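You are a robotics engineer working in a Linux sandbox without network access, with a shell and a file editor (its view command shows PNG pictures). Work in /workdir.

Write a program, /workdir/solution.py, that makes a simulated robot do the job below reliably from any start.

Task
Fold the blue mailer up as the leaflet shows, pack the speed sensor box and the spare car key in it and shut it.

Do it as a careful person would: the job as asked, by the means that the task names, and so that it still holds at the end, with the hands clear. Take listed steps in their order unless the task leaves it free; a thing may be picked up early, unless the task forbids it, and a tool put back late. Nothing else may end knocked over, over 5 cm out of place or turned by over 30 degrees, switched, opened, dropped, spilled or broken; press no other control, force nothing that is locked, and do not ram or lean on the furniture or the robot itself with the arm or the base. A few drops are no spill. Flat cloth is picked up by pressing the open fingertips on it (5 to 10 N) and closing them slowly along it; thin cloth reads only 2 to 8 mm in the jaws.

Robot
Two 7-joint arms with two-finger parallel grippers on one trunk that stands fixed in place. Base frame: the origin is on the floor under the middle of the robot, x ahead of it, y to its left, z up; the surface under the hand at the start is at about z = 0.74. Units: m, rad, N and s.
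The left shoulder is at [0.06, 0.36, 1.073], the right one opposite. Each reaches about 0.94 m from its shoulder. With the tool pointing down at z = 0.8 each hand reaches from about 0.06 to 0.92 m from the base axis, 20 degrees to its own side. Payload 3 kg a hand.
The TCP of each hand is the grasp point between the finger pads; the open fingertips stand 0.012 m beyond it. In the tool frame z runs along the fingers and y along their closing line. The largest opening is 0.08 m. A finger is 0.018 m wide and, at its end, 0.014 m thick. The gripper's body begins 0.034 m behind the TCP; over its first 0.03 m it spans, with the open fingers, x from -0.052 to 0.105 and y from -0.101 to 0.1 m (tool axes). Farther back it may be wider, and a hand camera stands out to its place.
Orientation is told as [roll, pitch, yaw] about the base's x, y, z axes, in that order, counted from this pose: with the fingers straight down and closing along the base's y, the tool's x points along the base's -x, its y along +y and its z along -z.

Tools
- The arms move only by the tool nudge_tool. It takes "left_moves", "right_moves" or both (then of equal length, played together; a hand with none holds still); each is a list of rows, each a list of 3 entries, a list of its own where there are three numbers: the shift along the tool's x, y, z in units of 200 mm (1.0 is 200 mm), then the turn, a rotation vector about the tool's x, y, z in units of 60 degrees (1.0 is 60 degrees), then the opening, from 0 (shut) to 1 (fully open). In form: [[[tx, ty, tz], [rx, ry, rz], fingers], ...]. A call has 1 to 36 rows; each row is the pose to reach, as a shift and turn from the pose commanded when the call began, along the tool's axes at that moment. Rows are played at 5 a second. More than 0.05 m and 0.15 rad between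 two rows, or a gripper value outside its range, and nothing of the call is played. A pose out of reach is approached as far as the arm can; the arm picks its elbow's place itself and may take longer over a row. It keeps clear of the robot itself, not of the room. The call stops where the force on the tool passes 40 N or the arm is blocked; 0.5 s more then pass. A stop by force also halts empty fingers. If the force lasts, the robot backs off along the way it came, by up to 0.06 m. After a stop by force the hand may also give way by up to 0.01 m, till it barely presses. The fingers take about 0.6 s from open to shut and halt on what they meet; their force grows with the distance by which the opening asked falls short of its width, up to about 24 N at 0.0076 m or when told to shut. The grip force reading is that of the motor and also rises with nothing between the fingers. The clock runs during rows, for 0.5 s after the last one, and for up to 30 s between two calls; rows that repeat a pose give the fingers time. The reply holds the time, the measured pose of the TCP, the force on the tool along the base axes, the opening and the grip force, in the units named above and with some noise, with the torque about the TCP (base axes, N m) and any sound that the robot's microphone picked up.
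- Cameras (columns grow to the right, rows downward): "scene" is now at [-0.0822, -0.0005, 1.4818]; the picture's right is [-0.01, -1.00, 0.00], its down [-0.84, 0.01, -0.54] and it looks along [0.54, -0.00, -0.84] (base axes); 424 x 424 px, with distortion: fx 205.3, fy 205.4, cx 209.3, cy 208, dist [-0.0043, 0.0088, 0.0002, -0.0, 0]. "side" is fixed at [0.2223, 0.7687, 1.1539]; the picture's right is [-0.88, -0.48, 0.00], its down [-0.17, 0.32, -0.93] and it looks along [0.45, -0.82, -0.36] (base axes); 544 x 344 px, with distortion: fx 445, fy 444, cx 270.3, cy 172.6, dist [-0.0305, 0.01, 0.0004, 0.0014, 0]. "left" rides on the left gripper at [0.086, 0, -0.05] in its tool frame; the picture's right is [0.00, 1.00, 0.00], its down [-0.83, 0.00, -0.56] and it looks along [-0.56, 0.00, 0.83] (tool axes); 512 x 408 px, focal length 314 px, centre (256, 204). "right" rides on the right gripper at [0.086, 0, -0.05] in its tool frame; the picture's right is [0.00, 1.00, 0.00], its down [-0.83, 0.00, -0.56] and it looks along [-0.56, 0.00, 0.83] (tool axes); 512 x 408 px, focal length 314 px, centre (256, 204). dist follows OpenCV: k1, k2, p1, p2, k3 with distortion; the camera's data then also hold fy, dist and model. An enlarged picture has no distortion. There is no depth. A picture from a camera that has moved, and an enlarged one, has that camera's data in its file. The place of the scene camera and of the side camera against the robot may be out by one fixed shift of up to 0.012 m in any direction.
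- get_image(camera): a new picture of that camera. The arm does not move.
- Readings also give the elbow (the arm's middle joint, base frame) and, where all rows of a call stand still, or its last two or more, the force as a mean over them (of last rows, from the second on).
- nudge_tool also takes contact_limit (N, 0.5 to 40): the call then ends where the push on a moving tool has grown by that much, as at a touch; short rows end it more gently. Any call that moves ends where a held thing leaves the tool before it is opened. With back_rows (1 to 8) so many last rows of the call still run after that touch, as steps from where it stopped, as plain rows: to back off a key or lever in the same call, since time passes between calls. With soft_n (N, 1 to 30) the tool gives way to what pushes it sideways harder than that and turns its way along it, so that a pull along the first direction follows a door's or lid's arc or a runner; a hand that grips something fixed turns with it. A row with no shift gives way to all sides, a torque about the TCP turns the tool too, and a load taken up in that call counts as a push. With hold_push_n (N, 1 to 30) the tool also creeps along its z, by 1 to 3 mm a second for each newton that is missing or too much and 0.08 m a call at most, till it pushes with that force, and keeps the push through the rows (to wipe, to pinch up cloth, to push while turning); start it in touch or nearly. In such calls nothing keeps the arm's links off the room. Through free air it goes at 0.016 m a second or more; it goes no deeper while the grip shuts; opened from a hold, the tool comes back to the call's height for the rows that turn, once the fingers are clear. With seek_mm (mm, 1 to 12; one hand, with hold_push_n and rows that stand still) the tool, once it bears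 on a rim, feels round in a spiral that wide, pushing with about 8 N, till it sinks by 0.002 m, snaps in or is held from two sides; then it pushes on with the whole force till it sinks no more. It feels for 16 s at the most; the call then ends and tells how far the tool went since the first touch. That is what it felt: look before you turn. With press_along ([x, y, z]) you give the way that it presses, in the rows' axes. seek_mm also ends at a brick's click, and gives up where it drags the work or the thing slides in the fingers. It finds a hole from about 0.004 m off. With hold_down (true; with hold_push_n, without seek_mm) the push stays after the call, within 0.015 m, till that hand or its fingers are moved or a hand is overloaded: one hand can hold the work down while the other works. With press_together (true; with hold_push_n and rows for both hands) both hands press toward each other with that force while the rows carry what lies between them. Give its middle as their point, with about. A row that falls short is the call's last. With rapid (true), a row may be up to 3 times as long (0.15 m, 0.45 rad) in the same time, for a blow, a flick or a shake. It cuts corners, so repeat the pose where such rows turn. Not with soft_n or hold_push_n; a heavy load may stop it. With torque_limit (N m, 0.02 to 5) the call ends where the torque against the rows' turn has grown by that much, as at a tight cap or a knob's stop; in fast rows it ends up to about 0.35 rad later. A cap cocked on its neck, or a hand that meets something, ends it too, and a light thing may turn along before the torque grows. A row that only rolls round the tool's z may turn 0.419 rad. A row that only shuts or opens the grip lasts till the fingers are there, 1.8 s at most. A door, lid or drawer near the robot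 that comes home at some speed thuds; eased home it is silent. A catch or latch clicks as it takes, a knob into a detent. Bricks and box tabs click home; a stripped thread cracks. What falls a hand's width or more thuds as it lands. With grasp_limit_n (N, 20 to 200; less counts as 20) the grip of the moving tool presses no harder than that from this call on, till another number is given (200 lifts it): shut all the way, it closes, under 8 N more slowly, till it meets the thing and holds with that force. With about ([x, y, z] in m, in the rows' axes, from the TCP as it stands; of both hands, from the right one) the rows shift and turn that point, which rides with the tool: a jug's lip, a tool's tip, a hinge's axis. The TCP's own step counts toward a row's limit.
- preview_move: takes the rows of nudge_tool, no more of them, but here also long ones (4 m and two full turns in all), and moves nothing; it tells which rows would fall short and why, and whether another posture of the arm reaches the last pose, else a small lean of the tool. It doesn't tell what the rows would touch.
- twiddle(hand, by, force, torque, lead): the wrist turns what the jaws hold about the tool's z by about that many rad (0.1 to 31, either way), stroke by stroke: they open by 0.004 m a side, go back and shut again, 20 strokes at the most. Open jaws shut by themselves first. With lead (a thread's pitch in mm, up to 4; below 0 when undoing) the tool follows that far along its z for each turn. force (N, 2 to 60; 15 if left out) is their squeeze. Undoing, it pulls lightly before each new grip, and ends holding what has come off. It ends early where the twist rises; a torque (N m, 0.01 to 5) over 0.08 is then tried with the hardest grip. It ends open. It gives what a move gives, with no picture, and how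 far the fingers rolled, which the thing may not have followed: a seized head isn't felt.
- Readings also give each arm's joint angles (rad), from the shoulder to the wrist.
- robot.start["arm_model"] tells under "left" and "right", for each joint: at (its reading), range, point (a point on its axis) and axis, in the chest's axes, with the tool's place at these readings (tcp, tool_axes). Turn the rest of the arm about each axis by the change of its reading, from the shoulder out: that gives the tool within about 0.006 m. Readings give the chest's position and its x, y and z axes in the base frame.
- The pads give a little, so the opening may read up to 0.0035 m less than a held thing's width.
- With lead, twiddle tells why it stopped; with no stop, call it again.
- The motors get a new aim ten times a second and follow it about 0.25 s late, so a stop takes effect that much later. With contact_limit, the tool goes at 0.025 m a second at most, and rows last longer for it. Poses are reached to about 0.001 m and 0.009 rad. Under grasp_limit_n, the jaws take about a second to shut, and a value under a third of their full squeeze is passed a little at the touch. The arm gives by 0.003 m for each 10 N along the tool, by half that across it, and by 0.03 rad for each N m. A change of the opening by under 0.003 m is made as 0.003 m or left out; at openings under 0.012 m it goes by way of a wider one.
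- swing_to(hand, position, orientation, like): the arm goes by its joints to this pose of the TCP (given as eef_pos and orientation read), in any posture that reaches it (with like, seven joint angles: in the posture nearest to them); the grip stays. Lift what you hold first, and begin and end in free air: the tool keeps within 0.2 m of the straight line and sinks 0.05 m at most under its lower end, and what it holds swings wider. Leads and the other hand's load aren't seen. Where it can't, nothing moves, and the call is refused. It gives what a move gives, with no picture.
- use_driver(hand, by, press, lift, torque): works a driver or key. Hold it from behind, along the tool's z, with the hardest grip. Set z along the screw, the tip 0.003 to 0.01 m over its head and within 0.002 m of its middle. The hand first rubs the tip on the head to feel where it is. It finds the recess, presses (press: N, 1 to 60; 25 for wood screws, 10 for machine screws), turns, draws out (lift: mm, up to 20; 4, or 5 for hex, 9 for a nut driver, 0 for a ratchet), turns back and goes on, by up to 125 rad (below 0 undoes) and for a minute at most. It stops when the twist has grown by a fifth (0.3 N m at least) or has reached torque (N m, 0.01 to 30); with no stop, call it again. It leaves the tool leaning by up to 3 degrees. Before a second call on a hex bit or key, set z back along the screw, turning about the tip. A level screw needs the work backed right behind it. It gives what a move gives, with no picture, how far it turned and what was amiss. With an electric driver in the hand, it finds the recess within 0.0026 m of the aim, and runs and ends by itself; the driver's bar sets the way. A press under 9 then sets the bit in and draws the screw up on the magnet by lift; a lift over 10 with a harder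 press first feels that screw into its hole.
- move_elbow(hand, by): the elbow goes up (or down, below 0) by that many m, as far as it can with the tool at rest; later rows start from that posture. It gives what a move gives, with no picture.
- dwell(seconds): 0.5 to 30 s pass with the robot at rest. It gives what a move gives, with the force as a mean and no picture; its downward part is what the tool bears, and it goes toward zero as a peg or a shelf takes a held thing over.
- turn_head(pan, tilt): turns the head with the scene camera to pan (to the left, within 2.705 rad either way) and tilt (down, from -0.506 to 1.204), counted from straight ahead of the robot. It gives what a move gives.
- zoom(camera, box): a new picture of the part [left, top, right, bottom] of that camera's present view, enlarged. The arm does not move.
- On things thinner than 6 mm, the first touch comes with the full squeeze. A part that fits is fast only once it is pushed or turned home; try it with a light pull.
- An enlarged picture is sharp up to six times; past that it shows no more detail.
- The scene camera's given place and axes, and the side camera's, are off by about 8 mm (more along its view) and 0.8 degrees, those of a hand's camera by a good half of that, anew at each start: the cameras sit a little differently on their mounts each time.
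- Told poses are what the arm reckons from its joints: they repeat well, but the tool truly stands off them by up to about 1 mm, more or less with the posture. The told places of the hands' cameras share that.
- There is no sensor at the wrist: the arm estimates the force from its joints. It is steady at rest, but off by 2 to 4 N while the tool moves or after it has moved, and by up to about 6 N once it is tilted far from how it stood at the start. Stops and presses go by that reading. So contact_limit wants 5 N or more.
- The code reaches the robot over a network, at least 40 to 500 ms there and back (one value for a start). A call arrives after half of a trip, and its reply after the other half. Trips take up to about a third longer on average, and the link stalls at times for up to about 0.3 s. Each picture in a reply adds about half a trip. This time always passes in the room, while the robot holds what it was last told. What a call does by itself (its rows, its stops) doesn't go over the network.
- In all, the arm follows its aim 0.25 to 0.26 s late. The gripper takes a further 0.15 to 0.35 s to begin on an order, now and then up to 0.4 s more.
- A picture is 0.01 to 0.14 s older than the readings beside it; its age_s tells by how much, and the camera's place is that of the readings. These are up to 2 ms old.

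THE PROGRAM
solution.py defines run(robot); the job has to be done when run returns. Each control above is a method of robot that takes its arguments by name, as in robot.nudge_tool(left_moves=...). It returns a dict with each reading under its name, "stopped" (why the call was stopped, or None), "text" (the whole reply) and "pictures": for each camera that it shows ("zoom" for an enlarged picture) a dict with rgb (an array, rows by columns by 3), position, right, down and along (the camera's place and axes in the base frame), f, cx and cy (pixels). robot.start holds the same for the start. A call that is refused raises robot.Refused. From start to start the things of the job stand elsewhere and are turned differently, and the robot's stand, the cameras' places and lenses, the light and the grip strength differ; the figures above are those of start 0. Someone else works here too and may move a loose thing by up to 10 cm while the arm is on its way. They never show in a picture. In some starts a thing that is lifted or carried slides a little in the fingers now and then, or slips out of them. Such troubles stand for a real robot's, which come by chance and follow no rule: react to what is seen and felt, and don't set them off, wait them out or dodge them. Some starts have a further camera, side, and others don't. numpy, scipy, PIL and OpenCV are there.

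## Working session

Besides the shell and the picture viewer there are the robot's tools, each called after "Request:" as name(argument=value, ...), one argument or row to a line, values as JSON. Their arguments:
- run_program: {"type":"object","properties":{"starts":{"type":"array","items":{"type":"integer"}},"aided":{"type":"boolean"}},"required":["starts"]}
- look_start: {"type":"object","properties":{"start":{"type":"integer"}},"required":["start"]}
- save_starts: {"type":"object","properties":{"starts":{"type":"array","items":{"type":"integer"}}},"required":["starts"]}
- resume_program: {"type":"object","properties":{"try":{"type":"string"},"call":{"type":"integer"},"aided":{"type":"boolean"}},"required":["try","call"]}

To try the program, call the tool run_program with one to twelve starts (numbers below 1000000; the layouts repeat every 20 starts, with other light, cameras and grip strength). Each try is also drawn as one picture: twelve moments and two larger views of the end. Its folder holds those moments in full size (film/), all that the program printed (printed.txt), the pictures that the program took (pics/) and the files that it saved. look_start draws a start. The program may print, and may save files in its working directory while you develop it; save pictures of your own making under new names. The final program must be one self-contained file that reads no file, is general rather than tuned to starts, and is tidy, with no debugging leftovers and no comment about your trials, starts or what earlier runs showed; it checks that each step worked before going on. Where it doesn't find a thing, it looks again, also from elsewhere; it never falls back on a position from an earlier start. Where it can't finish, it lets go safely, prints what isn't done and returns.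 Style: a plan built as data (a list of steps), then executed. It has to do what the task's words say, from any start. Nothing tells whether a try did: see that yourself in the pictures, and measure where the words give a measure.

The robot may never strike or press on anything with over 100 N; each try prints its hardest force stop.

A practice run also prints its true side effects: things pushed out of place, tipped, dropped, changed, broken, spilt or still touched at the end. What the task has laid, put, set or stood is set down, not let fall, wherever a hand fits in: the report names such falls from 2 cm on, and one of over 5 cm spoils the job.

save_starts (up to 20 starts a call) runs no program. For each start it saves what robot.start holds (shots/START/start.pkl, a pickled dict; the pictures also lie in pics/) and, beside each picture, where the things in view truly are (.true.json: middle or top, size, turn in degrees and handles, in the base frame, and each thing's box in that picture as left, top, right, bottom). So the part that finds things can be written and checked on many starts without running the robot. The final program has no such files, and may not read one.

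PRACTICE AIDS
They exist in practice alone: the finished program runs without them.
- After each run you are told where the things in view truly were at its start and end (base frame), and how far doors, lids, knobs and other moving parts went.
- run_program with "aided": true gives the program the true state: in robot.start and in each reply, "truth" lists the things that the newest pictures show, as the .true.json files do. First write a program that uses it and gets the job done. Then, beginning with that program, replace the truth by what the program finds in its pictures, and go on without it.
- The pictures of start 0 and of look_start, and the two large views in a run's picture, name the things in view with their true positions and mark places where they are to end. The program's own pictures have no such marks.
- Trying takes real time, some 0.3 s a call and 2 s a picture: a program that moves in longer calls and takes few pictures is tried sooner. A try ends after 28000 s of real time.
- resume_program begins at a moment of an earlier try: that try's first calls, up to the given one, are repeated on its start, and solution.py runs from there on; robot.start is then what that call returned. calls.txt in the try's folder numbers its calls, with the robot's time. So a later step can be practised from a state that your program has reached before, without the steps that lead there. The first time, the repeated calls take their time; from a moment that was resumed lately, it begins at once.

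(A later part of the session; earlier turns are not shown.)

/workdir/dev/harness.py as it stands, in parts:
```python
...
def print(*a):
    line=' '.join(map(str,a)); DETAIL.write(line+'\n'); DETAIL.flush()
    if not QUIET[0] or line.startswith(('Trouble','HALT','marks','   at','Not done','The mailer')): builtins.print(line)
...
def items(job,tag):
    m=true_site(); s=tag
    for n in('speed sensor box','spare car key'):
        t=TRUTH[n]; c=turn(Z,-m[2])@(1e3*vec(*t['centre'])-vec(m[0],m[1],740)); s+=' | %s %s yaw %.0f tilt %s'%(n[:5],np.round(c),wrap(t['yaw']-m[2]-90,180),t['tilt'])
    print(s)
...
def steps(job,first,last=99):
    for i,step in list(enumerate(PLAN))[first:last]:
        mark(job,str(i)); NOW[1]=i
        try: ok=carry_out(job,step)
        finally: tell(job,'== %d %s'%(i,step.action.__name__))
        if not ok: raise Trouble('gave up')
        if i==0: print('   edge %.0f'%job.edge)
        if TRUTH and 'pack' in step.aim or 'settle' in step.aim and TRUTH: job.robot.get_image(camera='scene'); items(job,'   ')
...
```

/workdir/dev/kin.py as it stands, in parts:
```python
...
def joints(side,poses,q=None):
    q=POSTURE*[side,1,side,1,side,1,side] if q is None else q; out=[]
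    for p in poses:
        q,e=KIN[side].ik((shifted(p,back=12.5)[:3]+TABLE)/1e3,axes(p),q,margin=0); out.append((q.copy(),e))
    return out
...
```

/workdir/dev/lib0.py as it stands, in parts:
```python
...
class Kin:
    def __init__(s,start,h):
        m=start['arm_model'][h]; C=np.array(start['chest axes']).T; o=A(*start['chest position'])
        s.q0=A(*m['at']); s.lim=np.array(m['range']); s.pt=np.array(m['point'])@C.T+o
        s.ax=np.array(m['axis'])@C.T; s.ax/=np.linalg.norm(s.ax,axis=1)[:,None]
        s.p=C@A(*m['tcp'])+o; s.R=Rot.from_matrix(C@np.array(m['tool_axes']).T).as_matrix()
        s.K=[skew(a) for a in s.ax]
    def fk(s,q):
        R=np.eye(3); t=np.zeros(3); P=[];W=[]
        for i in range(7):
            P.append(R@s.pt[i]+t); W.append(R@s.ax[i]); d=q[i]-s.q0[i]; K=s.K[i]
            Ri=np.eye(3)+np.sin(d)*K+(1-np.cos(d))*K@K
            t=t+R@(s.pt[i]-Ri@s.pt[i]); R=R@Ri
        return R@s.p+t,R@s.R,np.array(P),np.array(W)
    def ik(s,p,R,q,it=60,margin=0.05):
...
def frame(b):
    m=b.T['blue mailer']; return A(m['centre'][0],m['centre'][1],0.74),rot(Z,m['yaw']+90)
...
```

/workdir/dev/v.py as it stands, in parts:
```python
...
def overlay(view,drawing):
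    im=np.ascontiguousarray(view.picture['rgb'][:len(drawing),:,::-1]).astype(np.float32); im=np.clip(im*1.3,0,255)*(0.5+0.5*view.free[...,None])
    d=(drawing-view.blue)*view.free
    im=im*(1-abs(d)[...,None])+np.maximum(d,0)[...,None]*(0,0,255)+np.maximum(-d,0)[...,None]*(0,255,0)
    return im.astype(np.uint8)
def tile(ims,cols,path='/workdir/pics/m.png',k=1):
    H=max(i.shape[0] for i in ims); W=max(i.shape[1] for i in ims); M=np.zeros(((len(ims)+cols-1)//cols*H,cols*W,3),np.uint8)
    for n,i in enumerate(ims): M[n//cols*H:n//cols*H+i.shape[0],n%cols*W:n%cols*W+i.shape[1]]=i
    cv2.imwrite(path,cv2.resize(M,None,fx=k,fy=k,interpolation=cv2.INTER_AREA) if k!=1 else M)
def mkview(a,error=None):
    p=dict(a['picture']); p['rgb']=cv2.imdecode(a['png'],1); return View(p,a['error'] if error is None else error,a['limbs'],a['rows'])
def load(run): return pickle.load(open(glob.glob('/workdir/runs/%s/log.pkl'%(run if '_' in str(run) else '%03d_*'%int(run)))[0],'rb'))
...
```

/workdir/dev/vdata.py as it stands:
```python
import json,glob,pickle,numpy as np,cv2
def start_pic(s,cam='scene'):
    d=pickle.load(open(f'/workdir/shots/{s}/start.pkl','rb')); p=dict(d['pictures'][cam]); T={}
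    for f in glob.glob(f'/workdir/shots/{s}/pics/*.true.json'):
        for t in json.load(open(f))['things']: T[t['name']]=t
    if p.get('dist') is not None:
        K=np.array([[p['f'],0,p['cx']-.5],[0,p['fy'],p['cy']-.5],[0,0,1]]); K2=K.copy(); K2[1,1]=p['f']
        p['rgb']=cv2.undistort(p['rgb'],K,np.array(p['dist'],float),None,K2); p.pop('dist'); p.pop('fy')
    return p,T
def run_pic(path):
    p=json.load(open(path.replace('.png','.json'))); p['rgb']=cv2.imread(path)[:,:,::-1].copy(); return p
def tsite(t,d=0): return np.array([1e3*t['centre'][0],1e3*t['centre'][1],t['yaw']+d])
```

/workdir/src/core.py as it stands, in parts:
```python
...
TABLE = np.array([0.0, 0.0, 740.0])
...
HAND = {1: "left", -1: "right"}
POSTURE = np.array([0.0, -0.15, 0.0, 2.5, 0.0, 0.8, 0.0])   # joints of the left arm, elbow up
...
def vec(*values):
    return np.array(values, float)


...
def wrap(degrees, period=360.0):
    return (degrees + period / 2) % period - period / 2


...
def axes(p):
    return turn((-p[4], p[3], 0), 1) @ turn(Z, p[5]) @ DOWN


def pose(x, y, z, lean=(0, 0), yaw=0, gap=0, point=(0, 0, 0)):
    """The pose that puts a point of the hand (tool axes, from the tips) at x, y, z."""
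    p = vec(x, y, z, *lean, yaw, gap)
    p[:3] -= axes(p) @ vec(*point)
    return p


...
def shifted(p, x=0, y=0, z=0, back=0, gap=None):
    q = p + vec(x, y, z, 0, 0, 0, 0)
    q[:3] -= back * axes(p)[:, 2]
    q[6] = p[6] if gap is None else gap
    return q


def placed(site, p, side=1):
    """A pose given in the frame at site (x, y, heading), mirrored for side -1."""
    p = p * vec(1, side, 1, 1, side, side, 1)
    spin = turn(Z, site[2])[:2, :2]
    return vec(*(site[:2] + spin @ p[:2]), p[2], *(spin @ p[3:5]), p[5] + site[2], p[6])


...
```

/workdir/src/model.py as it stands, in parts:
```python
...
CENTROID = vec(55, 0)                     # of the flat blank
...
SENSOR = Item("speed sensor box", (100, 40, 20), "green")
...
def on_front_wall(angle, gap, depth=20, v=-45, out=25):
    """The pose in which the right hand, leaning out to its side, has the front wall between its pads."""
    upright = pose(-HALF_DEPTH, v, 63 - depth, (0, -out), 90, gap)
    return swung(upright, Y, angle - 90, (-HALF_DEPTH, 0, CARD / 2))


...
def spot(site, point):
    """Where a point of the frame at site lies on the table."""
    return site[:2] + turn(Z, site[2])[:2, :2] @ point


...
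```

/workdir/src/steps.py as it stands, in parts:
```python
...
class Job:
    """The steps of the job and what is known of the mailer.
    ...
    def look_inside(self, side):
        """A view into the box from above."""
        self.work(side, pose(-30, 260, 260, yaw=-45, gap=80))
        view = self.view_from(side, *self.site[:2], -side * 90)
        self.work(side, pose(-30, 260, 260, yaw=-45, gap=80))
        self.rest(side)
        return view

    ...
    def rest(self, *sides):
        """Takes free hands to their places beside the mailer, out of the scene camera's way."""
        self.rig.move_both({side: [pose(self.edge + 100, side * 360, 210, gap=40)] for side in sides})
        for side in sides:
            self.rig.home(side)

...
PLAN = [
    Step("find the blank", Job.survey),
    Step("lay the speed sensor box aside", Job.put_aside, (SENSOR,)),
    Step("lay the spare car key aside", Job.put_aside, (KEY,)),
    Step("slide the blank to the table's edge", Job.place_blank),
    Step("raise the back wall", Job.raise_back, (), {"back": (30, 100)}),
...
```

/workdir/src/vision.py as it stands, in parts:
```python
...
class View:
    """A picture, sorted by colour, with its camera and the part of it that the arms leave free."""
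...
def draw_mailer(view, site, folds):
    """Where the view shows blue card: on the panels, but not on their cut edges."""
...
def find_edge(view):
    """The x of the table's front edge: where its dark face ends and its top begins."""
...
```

```bash
cd /workdir && cat runs/068_start1/detail.txt | cut -c1-210 | grep -v "fit mis 0.00[0-3] err \[ *-\?[01]\.. *-\?[01]\.. *-\?0\..\] *$" | sed -n 1,75p
```

```text
   fit mis 0.001 err [-5.9  1.7 -1. ] 
   cal 8.0s [-0.4  0.7 -0. ] [ 1.2  5.9  2.7 -0.6  0.   0.8] [-2.7  0.3  1.3  0.  -0.4 -0.5] [-1.2  2.1 -7.2 -0.  -0.1  0.2]
== 0 survey t30 n18  | 597 20 -123 | j1 -1.0 -0.9
   edge 464
   item speed err [2.3 0.7 0.1]
   item speed err [ 0.5 -1.9  0.5]
   item speed err [-0.4 -0.6  0.7]
== 1 put_aside t60 n30  | 597 20 -123 | j1 -0.2 -0.9
   item spare err [ 4.1 -1.6  4.8]
   item spare err [ 1.5 -1.  -0.4]
   item spare err [0.1 1.6 0.2]
== 2 put_aside t85 n42  | 597 20 -123 | j1 -0.2 -0.5
== 3 place_blank t130 n62  | 515 -10 -1 | j1 0.0 -0.1
   fit mis 0.000 err [ 0.9  0.1 -0.1] back 1
== 4 raise_back t163 n78 back 41 | 512 -12 -3 | j1 0.0 0.0
   fit mis 0.000 err [ 0.8  0.1 -0.1] back 1
   fit mis 0.000 err [0.6 0.7 0.2] back 1 front -0
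== 5 fold_front t199 n93 front 77 back 41 | 515 -12 -4 | j1 0.1 0.0
   fit mis 0.001 err [ 1.1 -0.4  0.4] back 1 front -0 bearL -3 bearR -4
== 6 fold_back t238 n105 front 76 back 87 bearL -14 bearR -14 | 514 -11 -4 | j1 0.2 0.0
   fit mis 0.000 err [0.9 0.1 0.1] back 0 front -0 bearL -3 bearR -4
== 7 draw_to t253 n113 front 88 back 84 bearL -14 bearR -14 | 630 1 0 | j1 0.2 0.4
   fit mis 0.000 err [1.8 0.6 0.2] back -2 front -0 bearL -0 bearR -4 fearL -1
== 8 fold_ears t291 n122 front 88 back 70 fearL 92 bearL 86 bearR -14 | 630 0 0 | j1 0.1 0.4
   fit mis 0.000 err [0.9 0.6 0. ] back -2 front -0 bearL -1 bearR -2 fearL -0
   fit mis 0.000 err [ 1.1  0.8 -0.2] back -2 front -1 bearL -0 bearR -0 fearL -0 fearR -2
== 9 fold_ears t347 n139 front 88 back 70 fearL 92 bearL 86 fearR 94 bearR 86 | 632 0 0 | j1 0.0 0.3
   [140] right hand out of reach, approached as far as the arm can: row 10 (row 10: the arm is stretched; short by 0.007 m and 0.0 rad)
Trouble at 'stand the back wall upright': right hand out of reach, approached as far as the arm can: row 10 (row 10: the arm is stretched; short by 0.007 m and 0.0 rad)
   trouble t352 n141 front 88 back 70 fearL 92 bearL 86 fearR 94 bearR 86 | 632 0 0 | j1 0.0 0.4 | lag [0.3 0.  1.7] F [0. 1. 6.] gap 2.9
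   trouble t352 n141 front 88 back 70 fearL 92 bearL 86 fearR 94 bearR 86 | 632 0 0 | j1 0.0 0.4 | lag [0. 0. 0.] F [1. 1. 1.] gap 0.0
   [146] right hand out of reach, approached as far as the arm can: row 3 (row 3: the arm is stretched; short by 0.013 m and 0.0 rad)
   trouble t355 n147 front 88 back 70 fearL 92 bearL 86 fearR 94 bearR 86 | 632 0 0 | j1 0.0 0.4 | lag [0.4 0.  1.7] F [ 0. -0.  6.] gap 2.9
   trouble t355 n147 front 88 back 70 fearL 92 bearL 86 fearR 94 bearR 86 | 632 0 0 | j1 0.0 0.4 | lag [0. 0. 0.] F [-1.  0.  0.] gap 12.0
   [155] right hand out of reach, approached as far as the arm can: row 3 (row 3: the arm is stretched; short by 0.013 m and 0.0 rad)
   trouble t366 n156 front 77 back 71 fearL 92 bearL 86 fearR 94 bearR 86 | 633 2 -1 | j1 0.0 0.4 | lag [ 0.4 -0.4 -0.4] F [ 1. -0.  1.] gap 39.8
   trouble t366 n156 front 77 back 71 fearL 92 bearL 86 fearR 94 bearR 86 | 633 2 -1 | j1 0.0 0.4 | lag [0. 0. 0.] F [-1. -1.  0.] gap 23.9
   [164] right hand out of reach, approached as far as the arm can: row 3 (row 3: the arm is stretched; short by 0.013 m and 0.0 rad)
   fit mis 0.000 err [ 0.9  0.2 -0.1] back -2 front -0 bearL -0 bearR -0 fearL -0 fearR -1
   fit mis 0.000 err [ 1.4  0.3 -0.3] back -0 front -1 bearL -0 bearR -0 fearL -0 fearR -1
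== 10 stand_back t395 n173 front 88 back 86 fearL 92 bearL 86 fearR 94 bearR 86 | 635 2 -1 | j1 -0.0 -0.1
   [184] heard: click
   fit mis 0.000 err [ 1.1  0.2 -0.1] back -0 bearL -0 fearL -0 outerR 0
== 11 fold_side t433 n188 back 88 fearL 92 bearL 86 | 634 2 -1 | j1 -0.0 0.4
   fit mis 0.000 err [ 1.7  0.9 -0.1] back -0 bearL -0 fearL -0
   [207] heard: click
   fit mis 0.000 err [ 1.3 -0.4 -0.4] back -0 outerL 0
== 12 fold_side t485 n211 back 89 | 636 2 -1 | j1 -0.1 0.3
   fit mis 0.000 err [ 1.  -0.1 -0.1] back -0
   item speed err [2.8 3.6 1.4]
   item speed err [-0.1 -0.4  0.6]
   fit mis 0.000 err [ 1.9 -0.1 -0.1] back -0
   item speed err [-0.5 -6.9  0.1]
== 13 pack_sensor t526 n233 back 89 | 636 2 -1 | j1 -0.1 0.4
    | speed [ 9. -5. 13.] yaw -27 tilt 0 | spare [ -73. -445.    8.] yaw 1 tilt 0
   fit mis 0.000 err [ 1.8 -0.2 -0.1] back -0
   fit mis 0.000 err [ 1.8 -0.2 -0.1] back -0
   item speed err [ 0.5 -9.   0.5]
== 14 settle_sensor t558 n250 back 89 | 637 3 -1 | j1 -0.0 0.3
    | speed [ 31. -16.  13.] yaw 0 tilt 0 | spare [ -74. -446.    8.] yaw 1 tilt 0
   item spare err [ 2.4 -0.3  4.5]
   item spare err [0.8 0.5 0.3]
== 15 pack_key t587 n268 back 89 | 637 3 -1 | j1 -0.0 0.4
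    | speed [ 31. -16.  13.] yaw 0 tilt 0 | spare [-22.  -0.  11.] yaw -1 tilt 0
   fit mis 0.000 err [ 0.5  0.4 -0.2] back -1 lid 1 wingL 0
== 16 fold_wing t616 n279 back 89 wingL 93 | 640 2 -1 | j1 0.1 0.3
   fit mis 0.000 err [ 0.9  0.5 -0. ] back -2 lid 2 wingL 0
   fit mis 0.001 err [ 1.8  0.6 -0.1] back -4 lid 5 wingL 0 wingR 0
== 17 fold_wing t650 n292 back 89 wingL 93 wingR 94 | 638 2 -1 | j1 1.1 0.2
   fit mis 0.001 err [1.8 0.1 0.2] back -1 lid 2 wingL 1 wingR 1 flap -2
== 18 fold_flap t668 n298 back 90 flap 60 wingL 93 wingR 94 | 638 3 -1 | j1 1.1 0.2
   fit mis 0.000 err [1.4 0.1 0.2] back -0 lid 0 wingL 1 wingR 1 flap -1
   fit mis 0.000 err [0.1 0.4 0.1] back -2 lid 8 wingL 1 wingR 1 flap -108
   fit mis 0.000 err [ 0.9 -1.4 -0.5] lid -13
Trouble at 'shut the lid and tuck the flap in': the lid stands at 78 degrees
```

```bash
cd /workdir && cat dev/kin.py dev/mont.py; sed -n 146,156p runs/068_start0/calls.txt; cat > /tmp/a.py <<'E'
exec(open('/workdir/dev/v.py').read())
ims=[cv2.imread('/workdir/runs/068_start0/w1_%s.png'%n) for n in('scene','side')]
for r in('068_start0','068_start1'):
    L=load(r); e=[e for e in L if e[0]=='fit' and e[1]['rows']][0]
    v=mkview(e[1]); ims.append(overlay(v,draw_mailer(v,e[2],{**e[3]}))); print(e[2],e[5][0],e[5][1]['lid'])
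tile(ims,2)
E
python3 /tmp/a.py
```

```text
import pickle
_s=open('/workdir/dev/lib0.py').read()
Rot=Rotation; A=vec
def skew(a): return np.array([[0,-a[2],a[1]],[a[2],0,-a[0]],[-a[1],a[0],0]])
def rv(R): return Rotation.from_matrix(R).as_rotvec()
exec(_s[_s.index('class Kin:'):_s.index('def frame(b)')])
_st=pickle.load(open('/workdir/shots/2/start.pkl','rb')); KIN={s:Kin(_st,h) for s,h in HAND.items()}
def joints(side,poses,q=None):
    q=POSTURE*[side,1,side,1,side,1,side] if q is None else q; out=[]
    for p in poses:
        q,e=KIN[side].ik((shifted(p,back=12.5)[:3]+TABLE)/1e3,axes(p),q,margin=0); out.append((q.copy(),e))
    return out
def dense(ps,n=6): return [a+(b-a)*t for a,b in zip(ps,ps[1:]) for t in np.linspace(0,1,n,endpoint=False)]+[ps[-1]]
import sys,cv2,numpy as np
# usage: mont.py cols height files...
cols=int(sys.argv[1]);H=int(sys.argv[2]);ims=[]
import os
for f in sys.argv[3:]:
    im=cv2.imread(f)
    if im is None: print('missing',f); continue
    im=cv2.resize(im,(int(im.shape[1]*H/im.shape[0]),H),interpolation=cv2.INTER_AREA if H<im.shape[0] else cv2.INTER_CUBIC)
    cv2.putText(im,os.path.basename(f)[:-4],(4,14),0,0.5,(0,255,255),1); ims.append(im)
W=max(i.shape[1] for i in ims); rows=(len(ims)+cols-1)//cols
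M=np.zeros((rows*H,cols*W,3),np.uint8)
for k,im in enumerate(ims): M[k//cols*H:k//cols*H+H,k%cols*W:k%cols*W+im.shape[1]]=im
cv2.imwrite('/workdir/pics/m.png',M)
146 344.1 s nudge_tool
147 348.9 s nudge_tool
148 353.5 s nudge_tool
149 354.2 s nudge_tool
150 358.8 s nudge_tool
151 360.1 s nudge_tool
152 364.0 s nudge_tool
153 365.7 s nudge_tool
154 365.7 s get_image
155 365.8 s get_image
156 365.9 s zoom
[576.4  -1.   -3.5] [585.6  -2.3  -8.2] 71.44405357551004
[633.1   3.4  -0.9] [633.9   1.6  -1.5] 78.32701933616181
```

View /workdir/pics/m.png

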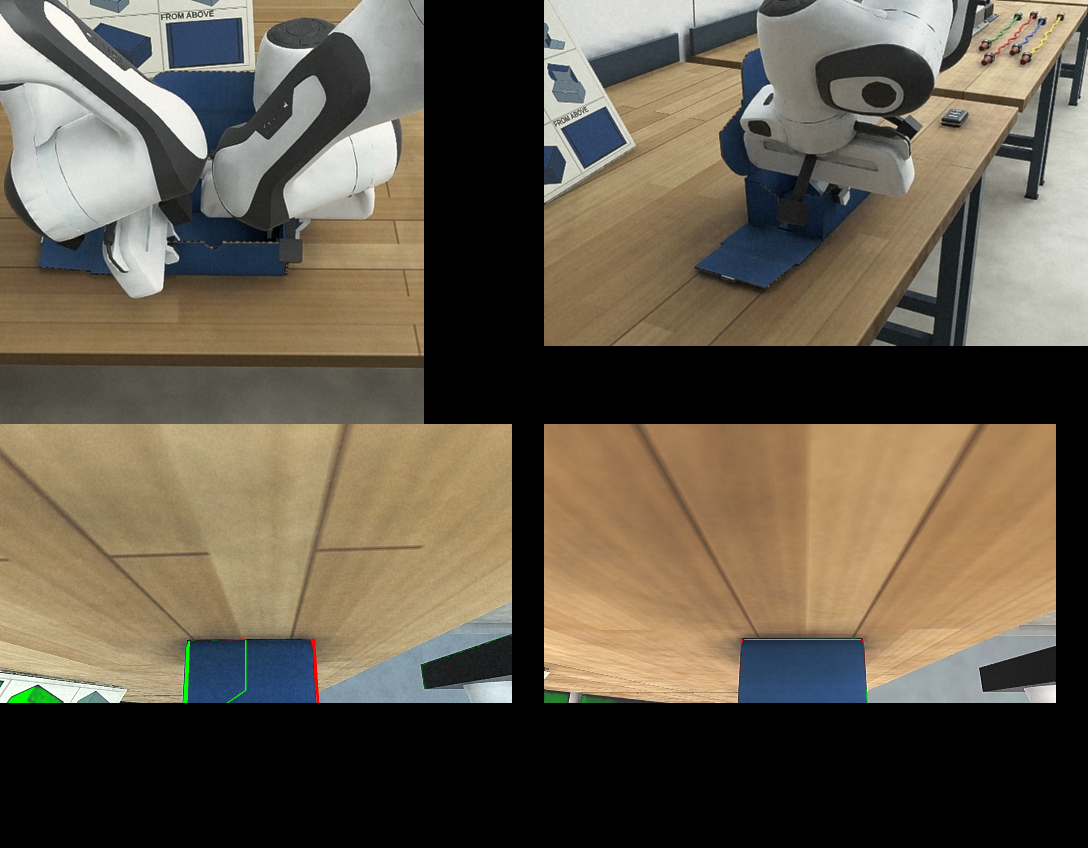

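```bash
cd /workdir && python3 - <<'E'
s=open('dev/lib0.py').read(); print(s[s.index('class Kin:'):s.index('def frame(b)')])
import pickle,numpy as np
st=pickle.load(open('shots/2/start.pkl','rb'))
m=st['arm_model']
for h in('left','right'):
    print(h,[k for k in m[h]]); 
    for j in m[h]['joints'] if 'joints' in m[h] else m[h]: print('  ',j)
E
grep -n -i "nudge\|swing" runs/068_start0/calls.txt | wc -l; cat dev/chk.py | head -50
```

```text
class Kin:
    def __init__(s,start,h):
        m=start['arm_model'][h]; C=np.array(start['chest axes']).T; o=A(*start['chest position'])
        s.q0=A(*m['at']); s.lim=np.array(m['range']); s.pt=np.array(m['point'])@C.T+o
        s.ax=np.array(m['axis'])@C.T; s.ax/=np.linalg.norm(s.ax,axis=1)[:,None]
        s.p=C@A(*m['tcp'])+o; s.R=Rot.from_matrix(C@np.array(m['tool_axes']).T).as_matrix()
        s.K=[skew(a) for a in s.ax]
    def fk(s,q):
        R=np.eye(3); t=np.zeros(3); P=[];W=[]
        for i in range(7):
            P.append(R@s.pt[i]+t); W.append(R@s.ax[i]); d=q[i]-s.q0[i]; K=s.K[i]
            Ri=np.eye(3)+np.sin(d)*K+(1-np.cos(d))*K@K
            t=t+R@(s.pt[i]-Ri@s.pt[i]); R=R@Ri
        return R@s.p+t,R@s.R,np.array(P),np.array(W)
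    def ik(s,p,R,q,it=60,margin=0.05):
        q=np.array(q,float); lo=s.lim[:,0]+margin; hi=s.lim[:,1]-margin
        for _ in range(it):
            pp,RR,P,W=s.fk(q); e=np.r_[p-pp,0.3*rv(R@RR.T)]
            if np.linalg.norm(e)<1e-4: break
            J=np.vstack([np.cross(W,pp-P).T,0.3*W.T])
            for _ in range(3):
                dq=J.T@np.linalg.solve(J@J.T+1e-4*np.eye(6),e)
                bad=((q<=lo)&(dq<0))|((q>=hi)&(dq>0))
                if not bad.any(): break
                J[:,bad]=0
            q=np.clip(q+dq*min(1,0.3/max(1e-9,abs(dq).max())),lo,hi)
        return q,np.linalg.norm(e)

left ['at', 'range', 'point', 'axis', 'slides', 'tcp', 'tool_axes']
   at
   range
   point
   axis
   slides
   tcp
   tool_axes
right ['at', 'range', 'point', 'axis', 'slides', 'tcp', 'tool_axes']
   at
   range
   point
   axis
   slides
   tcp
   tool_axes
272
import sys; sys.path[:0]=['/workdir/dev']
import geo, numpy as np
from geo import sheet
exec(open('/workdir/src/core.py').read()+open('/workdir/src/model.py').read())
SH={'front':'front','back':'back','lid':'lid','flap':'flap'}
for _s,_n in(('L','left'),('R','right')):
    for _k,_v in dict(fear='front ear',bear='back ear',wing='wing',outer='outer',top='top',inner='inner').items(): SH[_n+' '+_v]=_k+_s
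LG={v:k for k,v in SH.items()}
def F(**k): return {LG[a]:b for a,b in k.items()}
def S(f): return {SH[k]:v for k,v in f.items()}
def G(p): return (shifted(p,back=12.5)[:3],axes(p),p[6])
def hands(a=None,b=None): return {k:G(p) for k,p in(('a',a),('b',b)) if p is not None}
def sweep(seq,lim=15,tag=''): geo.sweep([(l,S(f),hands(*h)) for l,f,*h in seq],lim,tag)
def draw(f,a=None,b=None,**k): return geo.draw(S(f),hands(a,b),**k)
def gaps(f,a=None,b=None,lim=15): return geo.gaps(S(f),hands(a,b),lim)
BOX=dict(front=90,back=90,fearL=90,fearR=90,bearL=90,bearR=90,outerL=90,outerR=90,topL=90,topR=90,innerL=90,innerR=90)
def worst(seq,skip=lambda a,b:False,lim=25):
    w=(lim,None)
    for l,f,*h in seq:
        for (a,b),d in gaps(f,*h,lim=lim).items():
            if not skip(a,b) and d<w[0]: w=(round(d,1),a,b,l)
    return w
def show(f,a,b=None,lim=10,skip=lambda a,b:False): return ' '.join('%s/%s %.0f'%(k[0],k[1],v) for k,v in gaps(f,a,b,lim=lim).items() if not skip(*k))
```

```bash
cd /workdir && cat > dev/arms.py <<'E'
exec(open('/workdir/dev/v.py').read()); exec(open('/workdir/dev/kin.py').read())
def ik1(side,p,j1,q=None):
    """IK with joint 1 fixed"""
    K=KIN[side]; lim=K.lim.copy(); K.lim[0]=(j1,j1)
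    q=POSTURE*[side,1,side,1,side,1,side] if q is None else q.copy(); q[0]=j1
    q,e=K.ik((shifted(p,back=12.5)[:3]+TABLE)/1e3,axes(p),q,it=200,margin=0); K.lim=lim
    return q,e
def skel(side,q):
    p,R,P,W=KIN[side].fk(q); P=P*1e3-TABLE; p=p*1e3-TABLE
    t=np.linalg.lstsq(np.c_[W[4],-W[5]],P[5]-P[4],rcond=None)[0]; wrist=P[4]+t[0]*W[4]
    t=np.linalg.lstsq(np.c_[W[0],-W[1]],P[1]-P[0],rcond=None)[0]; sh=P[0]+t[0]*W[0]
    elbow=P[3]+W[3]*((wrist-P[3])@W[3])
    return dict(tcp=p,R=R,wrist=wrist,a5=W[4],a6=W[5],sh=sh,elbow=elbow)
def caps(side,q):
    s=skel(side,q); w=s['wrist']; f=s['a5']*np.sign(s['a5']@(w-s['elbow']))
    n=np.cross(s['R'][:,2],s['tcp']-w); b=s['a6']*np.sign(s['a6']@n)*side*BS
    T=lambda *v:s['tcp']+s['R']@vec(*v)
    return {'cap':(w-10*b,w+78*b,52),'thin':(w+85*b,w+80*b-200*f,35),'fore':(w-210*f,w-384*f,60),'l7':(T(0,0,-110),T(0,0,-240),48),'l6':(w,T(0,0,-207),48),
            'palm':(T(0,-72,-66),T(0,72,-66),33),'cam':(T(86,0,-58),T(40,0,-100),26)}
BS=1
def segd(a,b,c,d):
    t=np.linspace(0,1,25)[:,None]; P=a+(b-a)*t; u=np.clip((P-c)@(d-c)/((d-c)@(d-c)),0,1)[:,None]
    return np.linalg.norm(P-(c+(d-c)*u),axis=1).min()
def clear(ql,qr):
    A_,B_=caps(1,ql),caps(-1,qr)
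    return min((round(segd(a[0],a[1],b[0],b[1])-a[2]-b[2]),i,j) for i,a in A_.items() for j,b in B_.items())
E
cat > /tmp/a.py <<'E'
exec(open('/workdir/dev/arms.py').read())
np.set_printoptions(precision=2)
print(KIN[1].lim.T,KIN[-1].lim.T)
site=vec(579,-2,0)
w=placed(site,pose(-4,85.5,23,gap=10),-1); h=placed(site,shifted(on_front_wall(90,0),z=-3),-1)
ql,e=ik1(1,h,0.1); qr,e2=ik1(-1,w,0.5); print(ql,e,qr,e2)
for s,q in((1,ql),(-1,qr)):
    k=skel(s,q); print({n:np.round(v,1) for n,v in k.items() if n!='R'}); print(caps(s,q)['cap'])
for BS in(1,-1): print(BS,clear(ql,qr))
E
python3 /tmp/a.py
```

```text
[[-2.86 -1.73 -2.86  0.1  -2.86 -0.58 -3.65]
 [ 2.86  1.73  2.86  3.04  2.86  3.12  2.08]] [[-2.86 -1.73 -2.86  0.1  -2.86 -0.58 -3.65]
 [ 2.86  1.73  2.86  3.04  2.86  3.12  2.08]]
[ 0.1   0.57  0.47  2.24  0.67  0.22 -1.73] 8.256236449854576e-07 [ 0.5   0.6  -0.01  2.07  0.02  0.47  0.48] 2.1924877721724307e-05
{'tcp': array([527.5,  48.3,  51.3]), 'wrist': array([440.8, 123.1, 244.8]), 'a5': array([-0.2,  0.4,  0.9]), 'a6': array([-0.2,  0.9, -0.4]), 'sh': array([ 59.9, 360. , 332.8]), 'elbow': array([286.5, 299.6, 560. ])}
(array([439.17, 132.01, 240.68]), array([453.2 ,  53.28, 277.39]), 52)
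{'tcp': array([575. , -87.5,  35.5]), 'wrist': array([ 496.8, -127.8,  242.5]), 'a5': array([ 0.4,  0.2, -0.9]), 'a6': array([-0.5,  0.9, -0. ]), 'sh': array([  60.1, -360. ,  332.8]), 'elbow': array([ 276.9, -242.7,  547.1])}
(array([ 501.38, -136.7 ,  242.51]), array([461.06, -58.49, 242.51]), 52)
1 (13, 'cap', 'cap')
-1 (26, 'palm', 'palm')
```

```bash
cd /workdir && cat > /tmp/a.py <<'E'
exec(open('/workdir/dev/arms.py').read())
site=vec(579,-2,0)
for out,v,wl in((25,-45,0),(25,-55,0),(32,-50,0),(35,-45,0),(35,-55,0)):
    w=placed(site,pose(-4,85.5,23,gap=10),-1); h=placed(site,shifted(on_front_wall(90,0,v=v,out=out),z=-3),-1)
    print(out,v)
    for jl in(-0.5,-0.2,0.1,0.4):
        ql,e=ik1(1,h,jl)
        print('  ',jl,'j6 %.2f'%ql[5],[clear(ql,ik1(-1,w,jr)[0]) for jr in(-0.1,0.2,0.5,0.8)])
E
python3 /tmp/a.py; sed -n 1,60p dev/geo.py | grep -n -i "palm\|cam\|finger\|body" | head
```

```text
25 -45
   -0.5 j6 0.29 [(26, 'palm', 'palm'), (26, 'palm', 'palm'), (26, 'palm', 'palm'), (26, 'palm', 'palm')]
   -0.2 j6 0.15 [(26, 'palm', 'palm'), (26, 'palm', 'palm'), (26, 'palm', 'palm'), (26, 'palm', 'palm')]
   0.1 j6 0.22 [(26, 'palm', 'palm'), (26, 'palm', 'palm'), (13, 'cap', 'cap'), (-9, 'cap', 'cap')]
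   0.4 j6 0.33 [(26, 'palm', 'palm'), (26, 'palm', 'palm'), (4, 'cap', 'cap'), (-20, 'cap', 'cap')]
25 -55
   -0.5 j6 0.26 [(36, 'palm', 'palm'), (36, 'palm', 'palm'), (36, 'palm', 'palm'), (36, 'palm', 'palm')]
   -0.2 j6 0.15 [(36, 'palm', 'palm'), (36, 'palm', 'palm'), (36, 'palm', 'palm'), (35, 'cap', 'cap')]
   0.1 j6 0.23 [(36, 'palm', 'palm'), (36, 'palm', 'palm'), (20, 'cap', 'cap'), (-3, 'cap', 'cap')]
   0.4 j6 0.34 [(36, 'palm', 'palm'), (36, 'palm', 'palm'), (13, 'cap', 'cap'), (-12, 'cap', 'cap')]
32 -50
   -0.5 j6 0.14 [(39, 'palm', 'palm'), (39, 'palm', 'palm'), (39, 'palm', 'palm'), (39, 'palm', 'palm')]
   -0.2 j6 0.15 [(39, 'palm', 'palm'), (39, 'palm', 'palm'), (39, 'palm', 'palm'), (16, 'cap', 'cap')]
   0.1 j6 0.29 [(39, 'palm', 'palm'), (39, 'palm', 'palm'), (34, 'cap', 'cap'), (9, 'cap', 'cap')]
   0.4 j6 0.42 [(39, 'palm', 'palm'), (39, 'palm', 'palm'), (36, 'cap', 'cap'), (10, 'cap', 'cap')]
35 -45
   -0.5 j6 0.10 [(38, 'palm', 'palm'), (38, 'palm', 'palm'), (38, 'palm', 'palm'), (38, 'palm', 'palm')]
   -0.2 j6 0.17 [(38, 'palm', 'palm'), (38, 'palm', 'palm'), (38, 'palm', 'palm'), (17, 'cap', 'cap')]
   0.1 j6 0.33 [(38, 'palm', 'palm'), (38, 'palm', 'palm'), (38, 'palm', 'palm'), (17, 'cap', 'cap')]
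   0.4 j6 0.46 [(38, 'palm', 'palm'), (38, 'palm', 'palm'), (38, 'palm', 'palm'), (19, 'cap', 'cap')]
35 -55
   -0.5 j6 0.09 [(48, 'palm', 'palm'), (48, 'palm', 'palm'), (48, 'palm', 'palm'), (48, 'palm', 'palm')]
   -0.2 j6 0.19 [(48, 'palm', 'palm'), (48, 'palm', 'palm'), (48, 'palm', 'palm'), (25, 'cap', 'cap')]
   0.1 j6 0.35 [(48, 'palm', 'palm'), (48, 'palm', 'palm'), (48, 'palm', 'palm'), (26, 'cap', 'cap')]
   0.4 j6 0.48 [(48, 'palm', 'palm'), (48, 'palm', 'palm'), (48, 'palm', 'palm'), (28, 'cap', 'cap')]
36: 'palm':np.vstack([box(-14,14,-96,96,-34,-34),box(-19,19,-102,102,-42,-42),box(-31,31,-102,102,-100,-100)]),
38: 'cam':box(-13,13,-13,13,-13,13)@rot(Y,-34).T+A(90,0,-57),
```

```bash
cd /workdir && cat > dev/dry.py <<'E'
"""dry run of the steps: poses only"""
exec(open('/workdir/dev/arms.py').read()); exec(open('/workdir/src/steps.py').read())
class FR(Rig):
    def __init__(s): s.aim={h:pose(500,h*360,210,gap=40) for h in HAND}; s.clicks=0; s.rec=[]; s.g=3
    def play(s,paths,**o):
        for i in range(max(map(len,paths.values()))):
            for h,r in paths.items(): s.aim[h]=r[min(i,len(r)-1)].copy()
            s.rec.append((s.tag,dict(s.aim)))
        s.clicks+=1; return True
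    def home(s,h): s.rec.append(('home',h))
    def wait(s,t): pass
    def gap(s,h): return s.g
class FJ(Job):
    def __init__(s,edge):
        s.rig=FR(); s.edge=edge; s.folds={}; s.locked=set(); s.held=s.load=s.anchor=None; s.site=vec(edge+45,-10,0); s.items={}
    def look(s,*a): pass
    def confirm(s): pass
    def hand_view(s,h): return None
    def find(s,item): s.rig.g=item.size[1] if item is SENSOR else 68; return vec(s.edge+210,440,0) if item is SENSOR else vec(s.edge+90,-440,0)
    def sensor_corners(s): s.rig.g=3; s.look_inside(1); return np.ones((4,2))
    def pick(s,item,site,grip_at,width):
        global find_item; find_item=lambda *a:site; r=Job.pick(s,item,site,grip_at,width); s.rig.g=3; return r
    def place_blank(s,slack=1): s.rest(*HAND)
AFTER={4:dict(back=41),5:dict(front=77),6:dict(back=87),8:dict(back=70),10:dict(back=87),16:dict(lid=0),18:dict(flap=60)}
def dry(edge,first=4,last=20):
    j=FJ(edge)
    for i,st in list(enumerate(PLAN))[4:last]:
        j.rig.tag=i
        try: st.action(j,*st.arguments)
        except (AttributeError,TypeError,Trouble) as e:
            if i not in(15,19): raise
        j.folds.update(AFTER.get(i,{}))
    return [r for r in j.rig.rec if r[0]=='home' or r[0]>=first]
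def stretch(h,q):
    k=skel(h,q); return np.linalg.norm(k['wrist']-k['sh'])
def check(rec,every=2,home=lambda h:POSTURE*[h,1,h,1,h,1,h]):
    q={h:home(h) for h in HAND}; res={}; last={}
    for n,(tag,aim) in enumerate(rec):
        if tag=='home': q[aim]=home(aim); last.pop(aim,0); continue
        if n%every: continue
        r=res.setdefault(tag,dict(far=(0,),near=(999,),j6=(9,),clear=(999,),err=(0,)))
        for h in HAND:
            if h in last and (last[h]==aim[h]).all(): continue
            last[h]=aim[h]; q[h],e=joints(h,[aim[h]],q[h])[0]; d=stretch(h,q[h]); P=tuple(aim[h][:6].round().astype(int).tolist())
            r['far']=max(r['far'],(round(d),P)); r['near']=min(r['near'],(round(d),P)); r['j6']=min(r['j6'],(round(q[h][5],2),P)); r['err']=max(r['err'],(round(e*1e3),P))
        if abs(aim[1][1]-aim[-1][1])<400: r['clear']=min(r['clear'],clear(q[1],q[-1]))
    for t,r in res.items():
        print(t,PLAN[t].action.__name__,'far',r['far'] if r['far'][0]>690 else r['far'][0],'near',r['near'] if r['near'][0]<270 else r['near'][0],'j6',r['j6'] if r['j6'][0]<-.4 else float(r['j6'][0]),'clear',r['clear'],'ERR %s'%(r['err'],) if r['err'][0] else '')
if __name__=='__main__':
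    for e in sys.argv[1:]: print('edge',e); check(dry(float(e)))
E
time python3 dev/dry.py 390 465 520 2>&1 | sed 's/np.float64//g'
```

```text
edge 390
4 raise_back far 587 near 280 j6 -0.09 clear (18, 'cam', 'l7') 
5 fold_front far 452 near (257, (296, 92, 33, -35, 0, 0)) j6 0.1 clear (12, 'palm', 'cam') 
6 fold_back far 627 near 316 j6 0.16 clear (2, 'palm', 'cap') 
7 draw_to far 456 near (261, (385, -152, 146, -6, -13, 69)) j6 0.11 clear (999,) 
8 fold_ears far 539 near 345 j6 0.21 clear (20, 'cap', 'cap') 
9 fold_ears far 551 near 345 j6 0.16 clear (25, 'cap', 'cap') 
10 stand_back far 646 near 383 j6 0.77 clear (47, 'cap', 'cam') 
11 fold_side far 489 near 366 j6 0.15 clear (-20, 'cap', 'cap') 
12 fold_side far 489 near 355 j6 0.21 clear (-21, 'cap', 'cap') 
13 pack_sensor far 495 near 355 j6 0.21 clear (199, 'palm', 'palm') 
14 settle_sensor far 617 near 355 j6 0.21 clear (999,) 
15 pack_key far 519 near 340 j6 0.15 clear (179, 'palm', 'palm') 
16 fold_wing far 594 near 356 j6 0.14 clear (7, 'cap', 'cap') 
17 fold_wing far 594 near 290 j6 0.13 clear (8, 'palm', 'cam') 
18 fold_flap far 607 near 355 j6 0.74 clear (88, 'l7', 'cam') 
19 shut far 651 near 355 j6 0.38 clear (12, 'cap', 'l7') 
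edge 465
4 raise_back far 647 near 345 j6 0.04 clear (18, 'cam', 'l7') 
5 fold_front far 513 near 314 j6 0.13 clear (12, 'palm', 'cam') 
6 fold_back far (700, (767, 45, 250, 0, 0, 0)) near 385 j6 0.17 clear (23, 'palm', 'cap') 
7 draw_to far 499 near 328 j6 0.05 clear (999,) 
8 fold_ears far 604 near 418 j6 0.28 clear (43, 'cap', 'cap') 
9 fold_ears far 616 near 418 j6 0.23 clear (60, 'cap', 'cap') 
10 stand_back far (718, (789, -40, 233, 0, 0, 0)) near 428 j6 0.77 clear (86, 'l7', 'palm') 
11 fold_side far 553 near 428 j6 0.21 clear (0, 'cap', 'cap') 
12 fold_side far 553 near 428 j6 0.27 clear (1, 'cap', 'cap') 
13 pack_sensor far 566 near 428 j6 0.29 clear (191, 'palm', 'palm') 
14 settle_sensor far 685 near 428 j6 0.29 clear (999,) 
15 pack_key far 577 near 414 j6 0.29 clear (187, 'palm', 'palm') 
16 fold_wing far 659 near 436 j6 -0.09 clear (34, 'palm', 'l7') 
17 fold_wing far 659 near 374 j6 -0.09 clear (8, 'palm', 'cam') 
18 fold_flap far 683 near 456 j6 0.87 clear (87, 'l7', 'palm') 
19 shut far (716, (676, 15, 221, 21, 0, 90)) near 416 j6 0.16 clear (24, 'cap', 'l7') 
edge 520
4 raise_back far (693, (803, 27, 87, 0, 68, 0)) near 391 j6 0.02 clear (18, 'cam', 'l7') 
5 fold_front far 559 near 348 j6 0.01 clear (12, 'palm', 'cam') 
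6 fold_back far (719, (822, 41, 207, 0, 0, 0)) near 434 j6 0.25 clear (46, 'palm', 'l7') ERR (181, (620, 360, 210, 0, 0, 0))
7 draw_to far 542 near 378 j6 -0.22 clear (999,) 
8 fold_ears far 654 near 473 j6 0.37 clear (56, 'cap', 'cap') 
9 fold_ears far 665 near 472 j6 0.33 clear (65, 'palm', 'palm') 
10 stand_back far (718, (796, -40, 190, 0, 0, 0)) near 509 j6 0.87 clear (82, 'l6', 'palm') ERR (41, (844, -40, 200, 0, 0, 0))
11 fold_side far 601 near 492 j6 0.3 clear (13, 'cap', 'cap') 
12 fold_side far 601 near 482 j6 0.36 clear (15, 'cap', 'cap') 
13 pack_sensor far 600 near 482 j6 0.31 clear (199, 'palm', 'palm') 
14 settle_sensor far (719, (696, -45, 105, 43, -28, 79)) near 482 j6 0.38 clear (999,) ERR (181, (621, -337, 207, 0, 0, 8))
15 pack_key far 621 near 468 j6 0.4 clear (179, 'palm', 'palm') 
16 fold_wing far (712, (771, 107, 120, 23, 51, 0)) near 482 j6 ((-0.58), (721, 39, 124, -43, 25, 0)) clear (2, 'cap', 'cap') 
17 fold_wing far (711, (771, -107, 120, 23, -51, 0)) near 413 j6 ((-0.58), (721, -39, 124, -43, -25, 0)) clear (8, 'palm', 'cam') 
18 fold_flap far (719, (762, -66, 197, 20, -20, 0)) near 519 j6 0.93 clear (99, 'l7', 'cam') ERR (181, (620, -360, 210, 0, 0, 0))
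19 shut far (719, (768, 103, 45, 22, 36, -90)) near 464 j6 -0.08 clear (35, 'cap', 'l7') ERR (43, (731, 15, 221, 21, 0, 90))
real	0m5.361s
user	0m5.530s
sys	0m0.036s
```

```bash
cd /workdir && cat dev/vdata.py | head -30; cat > /tmp/a.py <<'E'
exec(open('/workdir/dev/v.py').read())
import json
for s in range(20):
    T={}
    for f in glob.glob('/workdir/shots/%d/pics/*.true.json'%s):
        j=json.load(open(f))
        for t in (j['things'] if isinstance(j,dict) else j): T[t['name']]=t
    st=pickle.load(open('/workdir/shots/%d/start.pkl'%s,'rb'))
    try: e=find_edge(View(st['pictures']['scene']))
    except Exception as x: e=0
    m=T['blue mailer']; site=vec(1e3*m['centre'][0],1e3*m['centre'][1],wrap(m['yaw']+90)); c=spot(site,CENTROID)
    r=[]
    for d in(1,-1):
        ps=sorted([spot(site,k*vec(d*85,165)) for k in(1,-1)],key=lambda p:-p[1])
        r.append((round(wrap(site[2]-23*d,180)),round(max(np.linalg.norm(ps[0]-(60,360)),np.linalg.norm(ps[1]-(60,-360))))))
    g=lambda n:np.round(1e3*vec(*T[n]['centre'][:2])-(e,0)) if n in T else None
    print(s,round(e),site.round(),'cen-edge',round(c[0]-e),round(c[1]),r,g('speed sensor box'),g('spare car key'))
E
python3 /tmp/a.py
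```

```text
import json,glob,pickle,numpy as np,cv2
def start_pic(s,cam='scene'):
    d=pickle.load(open(f'/workdir/shots/{s}/start.pkl','rb')); p=dict(d['pictures'][cam]); T={}
    for f in glob.glob(f'/workdir/shots/{s}/pics/*.true.json'):
        for t in json.load(open(f))['things']: T[t['name']]=t
    if p.get('dist') is not None:
        K=np.array([[p['f'],0,p['cx']-.5],[0,p['fy'],p['cy']-.5],[0,0,1]]); K2=K.copy(); K2[1,1]=p['f']
        p['rgb']=cv2.undistort(p['rgb'],K,np.array(p['dist'],float),None,K2); p.pop('dist'); p.pop('fy')
    return p,T
def run_pic(path):
    p=json.load(open(path.replace('.png','.json'))); p['rgb']=cv2.imread(path)[:,:,::-1].copy(); return p
def tsite(t,d=0): return np.array([1e3*t['centre'][0],1e3*t['centre'][1],t['yaw']+d])
0 408 [609.  64.  27.] cen-edge 250 89 [(4, 598), (50, 768)] [207. 286.] [ 134. -191.]
1 460 [ 597.   20. -123.] cen-edge 107 -26 [(34, 666), (80, 807)] [108. 241.] [ 266. -470.]
2 412 [ 603.  -74. -161.] cen-edge 139 -92 [(-4, 622), (42, 695)] [ 95. 340.] [ 218. -375.]
3 418 [593.  55.  -1.] cen-edge 230 54 [(-24, 637), (22, 663)] [ 77. 365.] [ 110. -232.]
4 469 [632. -71. -25.] cen-edge 213 -94 [(-48, 786), (-2, 616)] [132. 309.] [ 176. -322.]
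5 416 [ 570. -122.  -60.] cen-edge 182 -170 [(-83, 841), (-37, 692)] [154. 211.] [ 134. -449.]
6 433 [596. -39.   8.] cen-edge 217 -31 [(-15, 638), (31, 665)] [132. 234.] [ 141. -302.]
7 408 [559. -97.  20.] cen-edge 203 -78 [(-3, 589), (43, 650)] [227. 240.] [ 145. -336.]
8 463 [616. -66. -21.] cen-edge 204 -86 [(-44, 757), (2, 588)] [ 81. 201.] [  95. -342.]
9 462 [ 644.  -92. -169.] cen-edge 128 -102 [(-12, 692), (34, 710)] [250. 174.] [ 218. -361.]
10 449 [ 612. -110.  -26.] cen-edge 212 -134 [(-49, 787), (-3, 617)] [219. 247.] [ 261. -388.]
11 418 [661. 151. -61.] cen-edge 270 103 [(-84, 812), (-38, 706)] [199. 320.] [ 215. -133.]
12 470 [635. -64. -45.] cen-edge 203 -103 [(-68, 837), (-22, 678)] [229. 252.] [ 196. -342.]
13 407 [565. 118.  32.] cen-edge 204 147 [(9, 597), (55, 767)] [283. 396.] [ 203. -276.]
14 525 [624. -86. -10.] cen-edge 153 -96 [(-33, 739), (13, 627)] [184. 259.] [ 268. -319.]
15 498 [ 587. -152.  -27.] cen-edge 138 -177 [(-50, 789), (-4, 619)] [ 70. 156.] [  44. -442.]
16 505 [715. 102. 127.] cen-edge 177 146 [(-76, 868), (-30, 741)] [329. 367.] [ 154. -178.]
17 416 [588.  63.   1.] cen-edge 227 64 [(-22, 624), (24, 668)] [ 87. 408.] [ 181. -227.]
18 420 [560. -96.  -5.] cen-edge 195 -101 [(-28, 670), (18, 578)] [ 87. 266.] [ 230. -370.]
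19 417 [532. 103.  14.] cen-edge 168 116 [(-9, 520), (37, 677)] [267. 356.] [  65. -115.]
```

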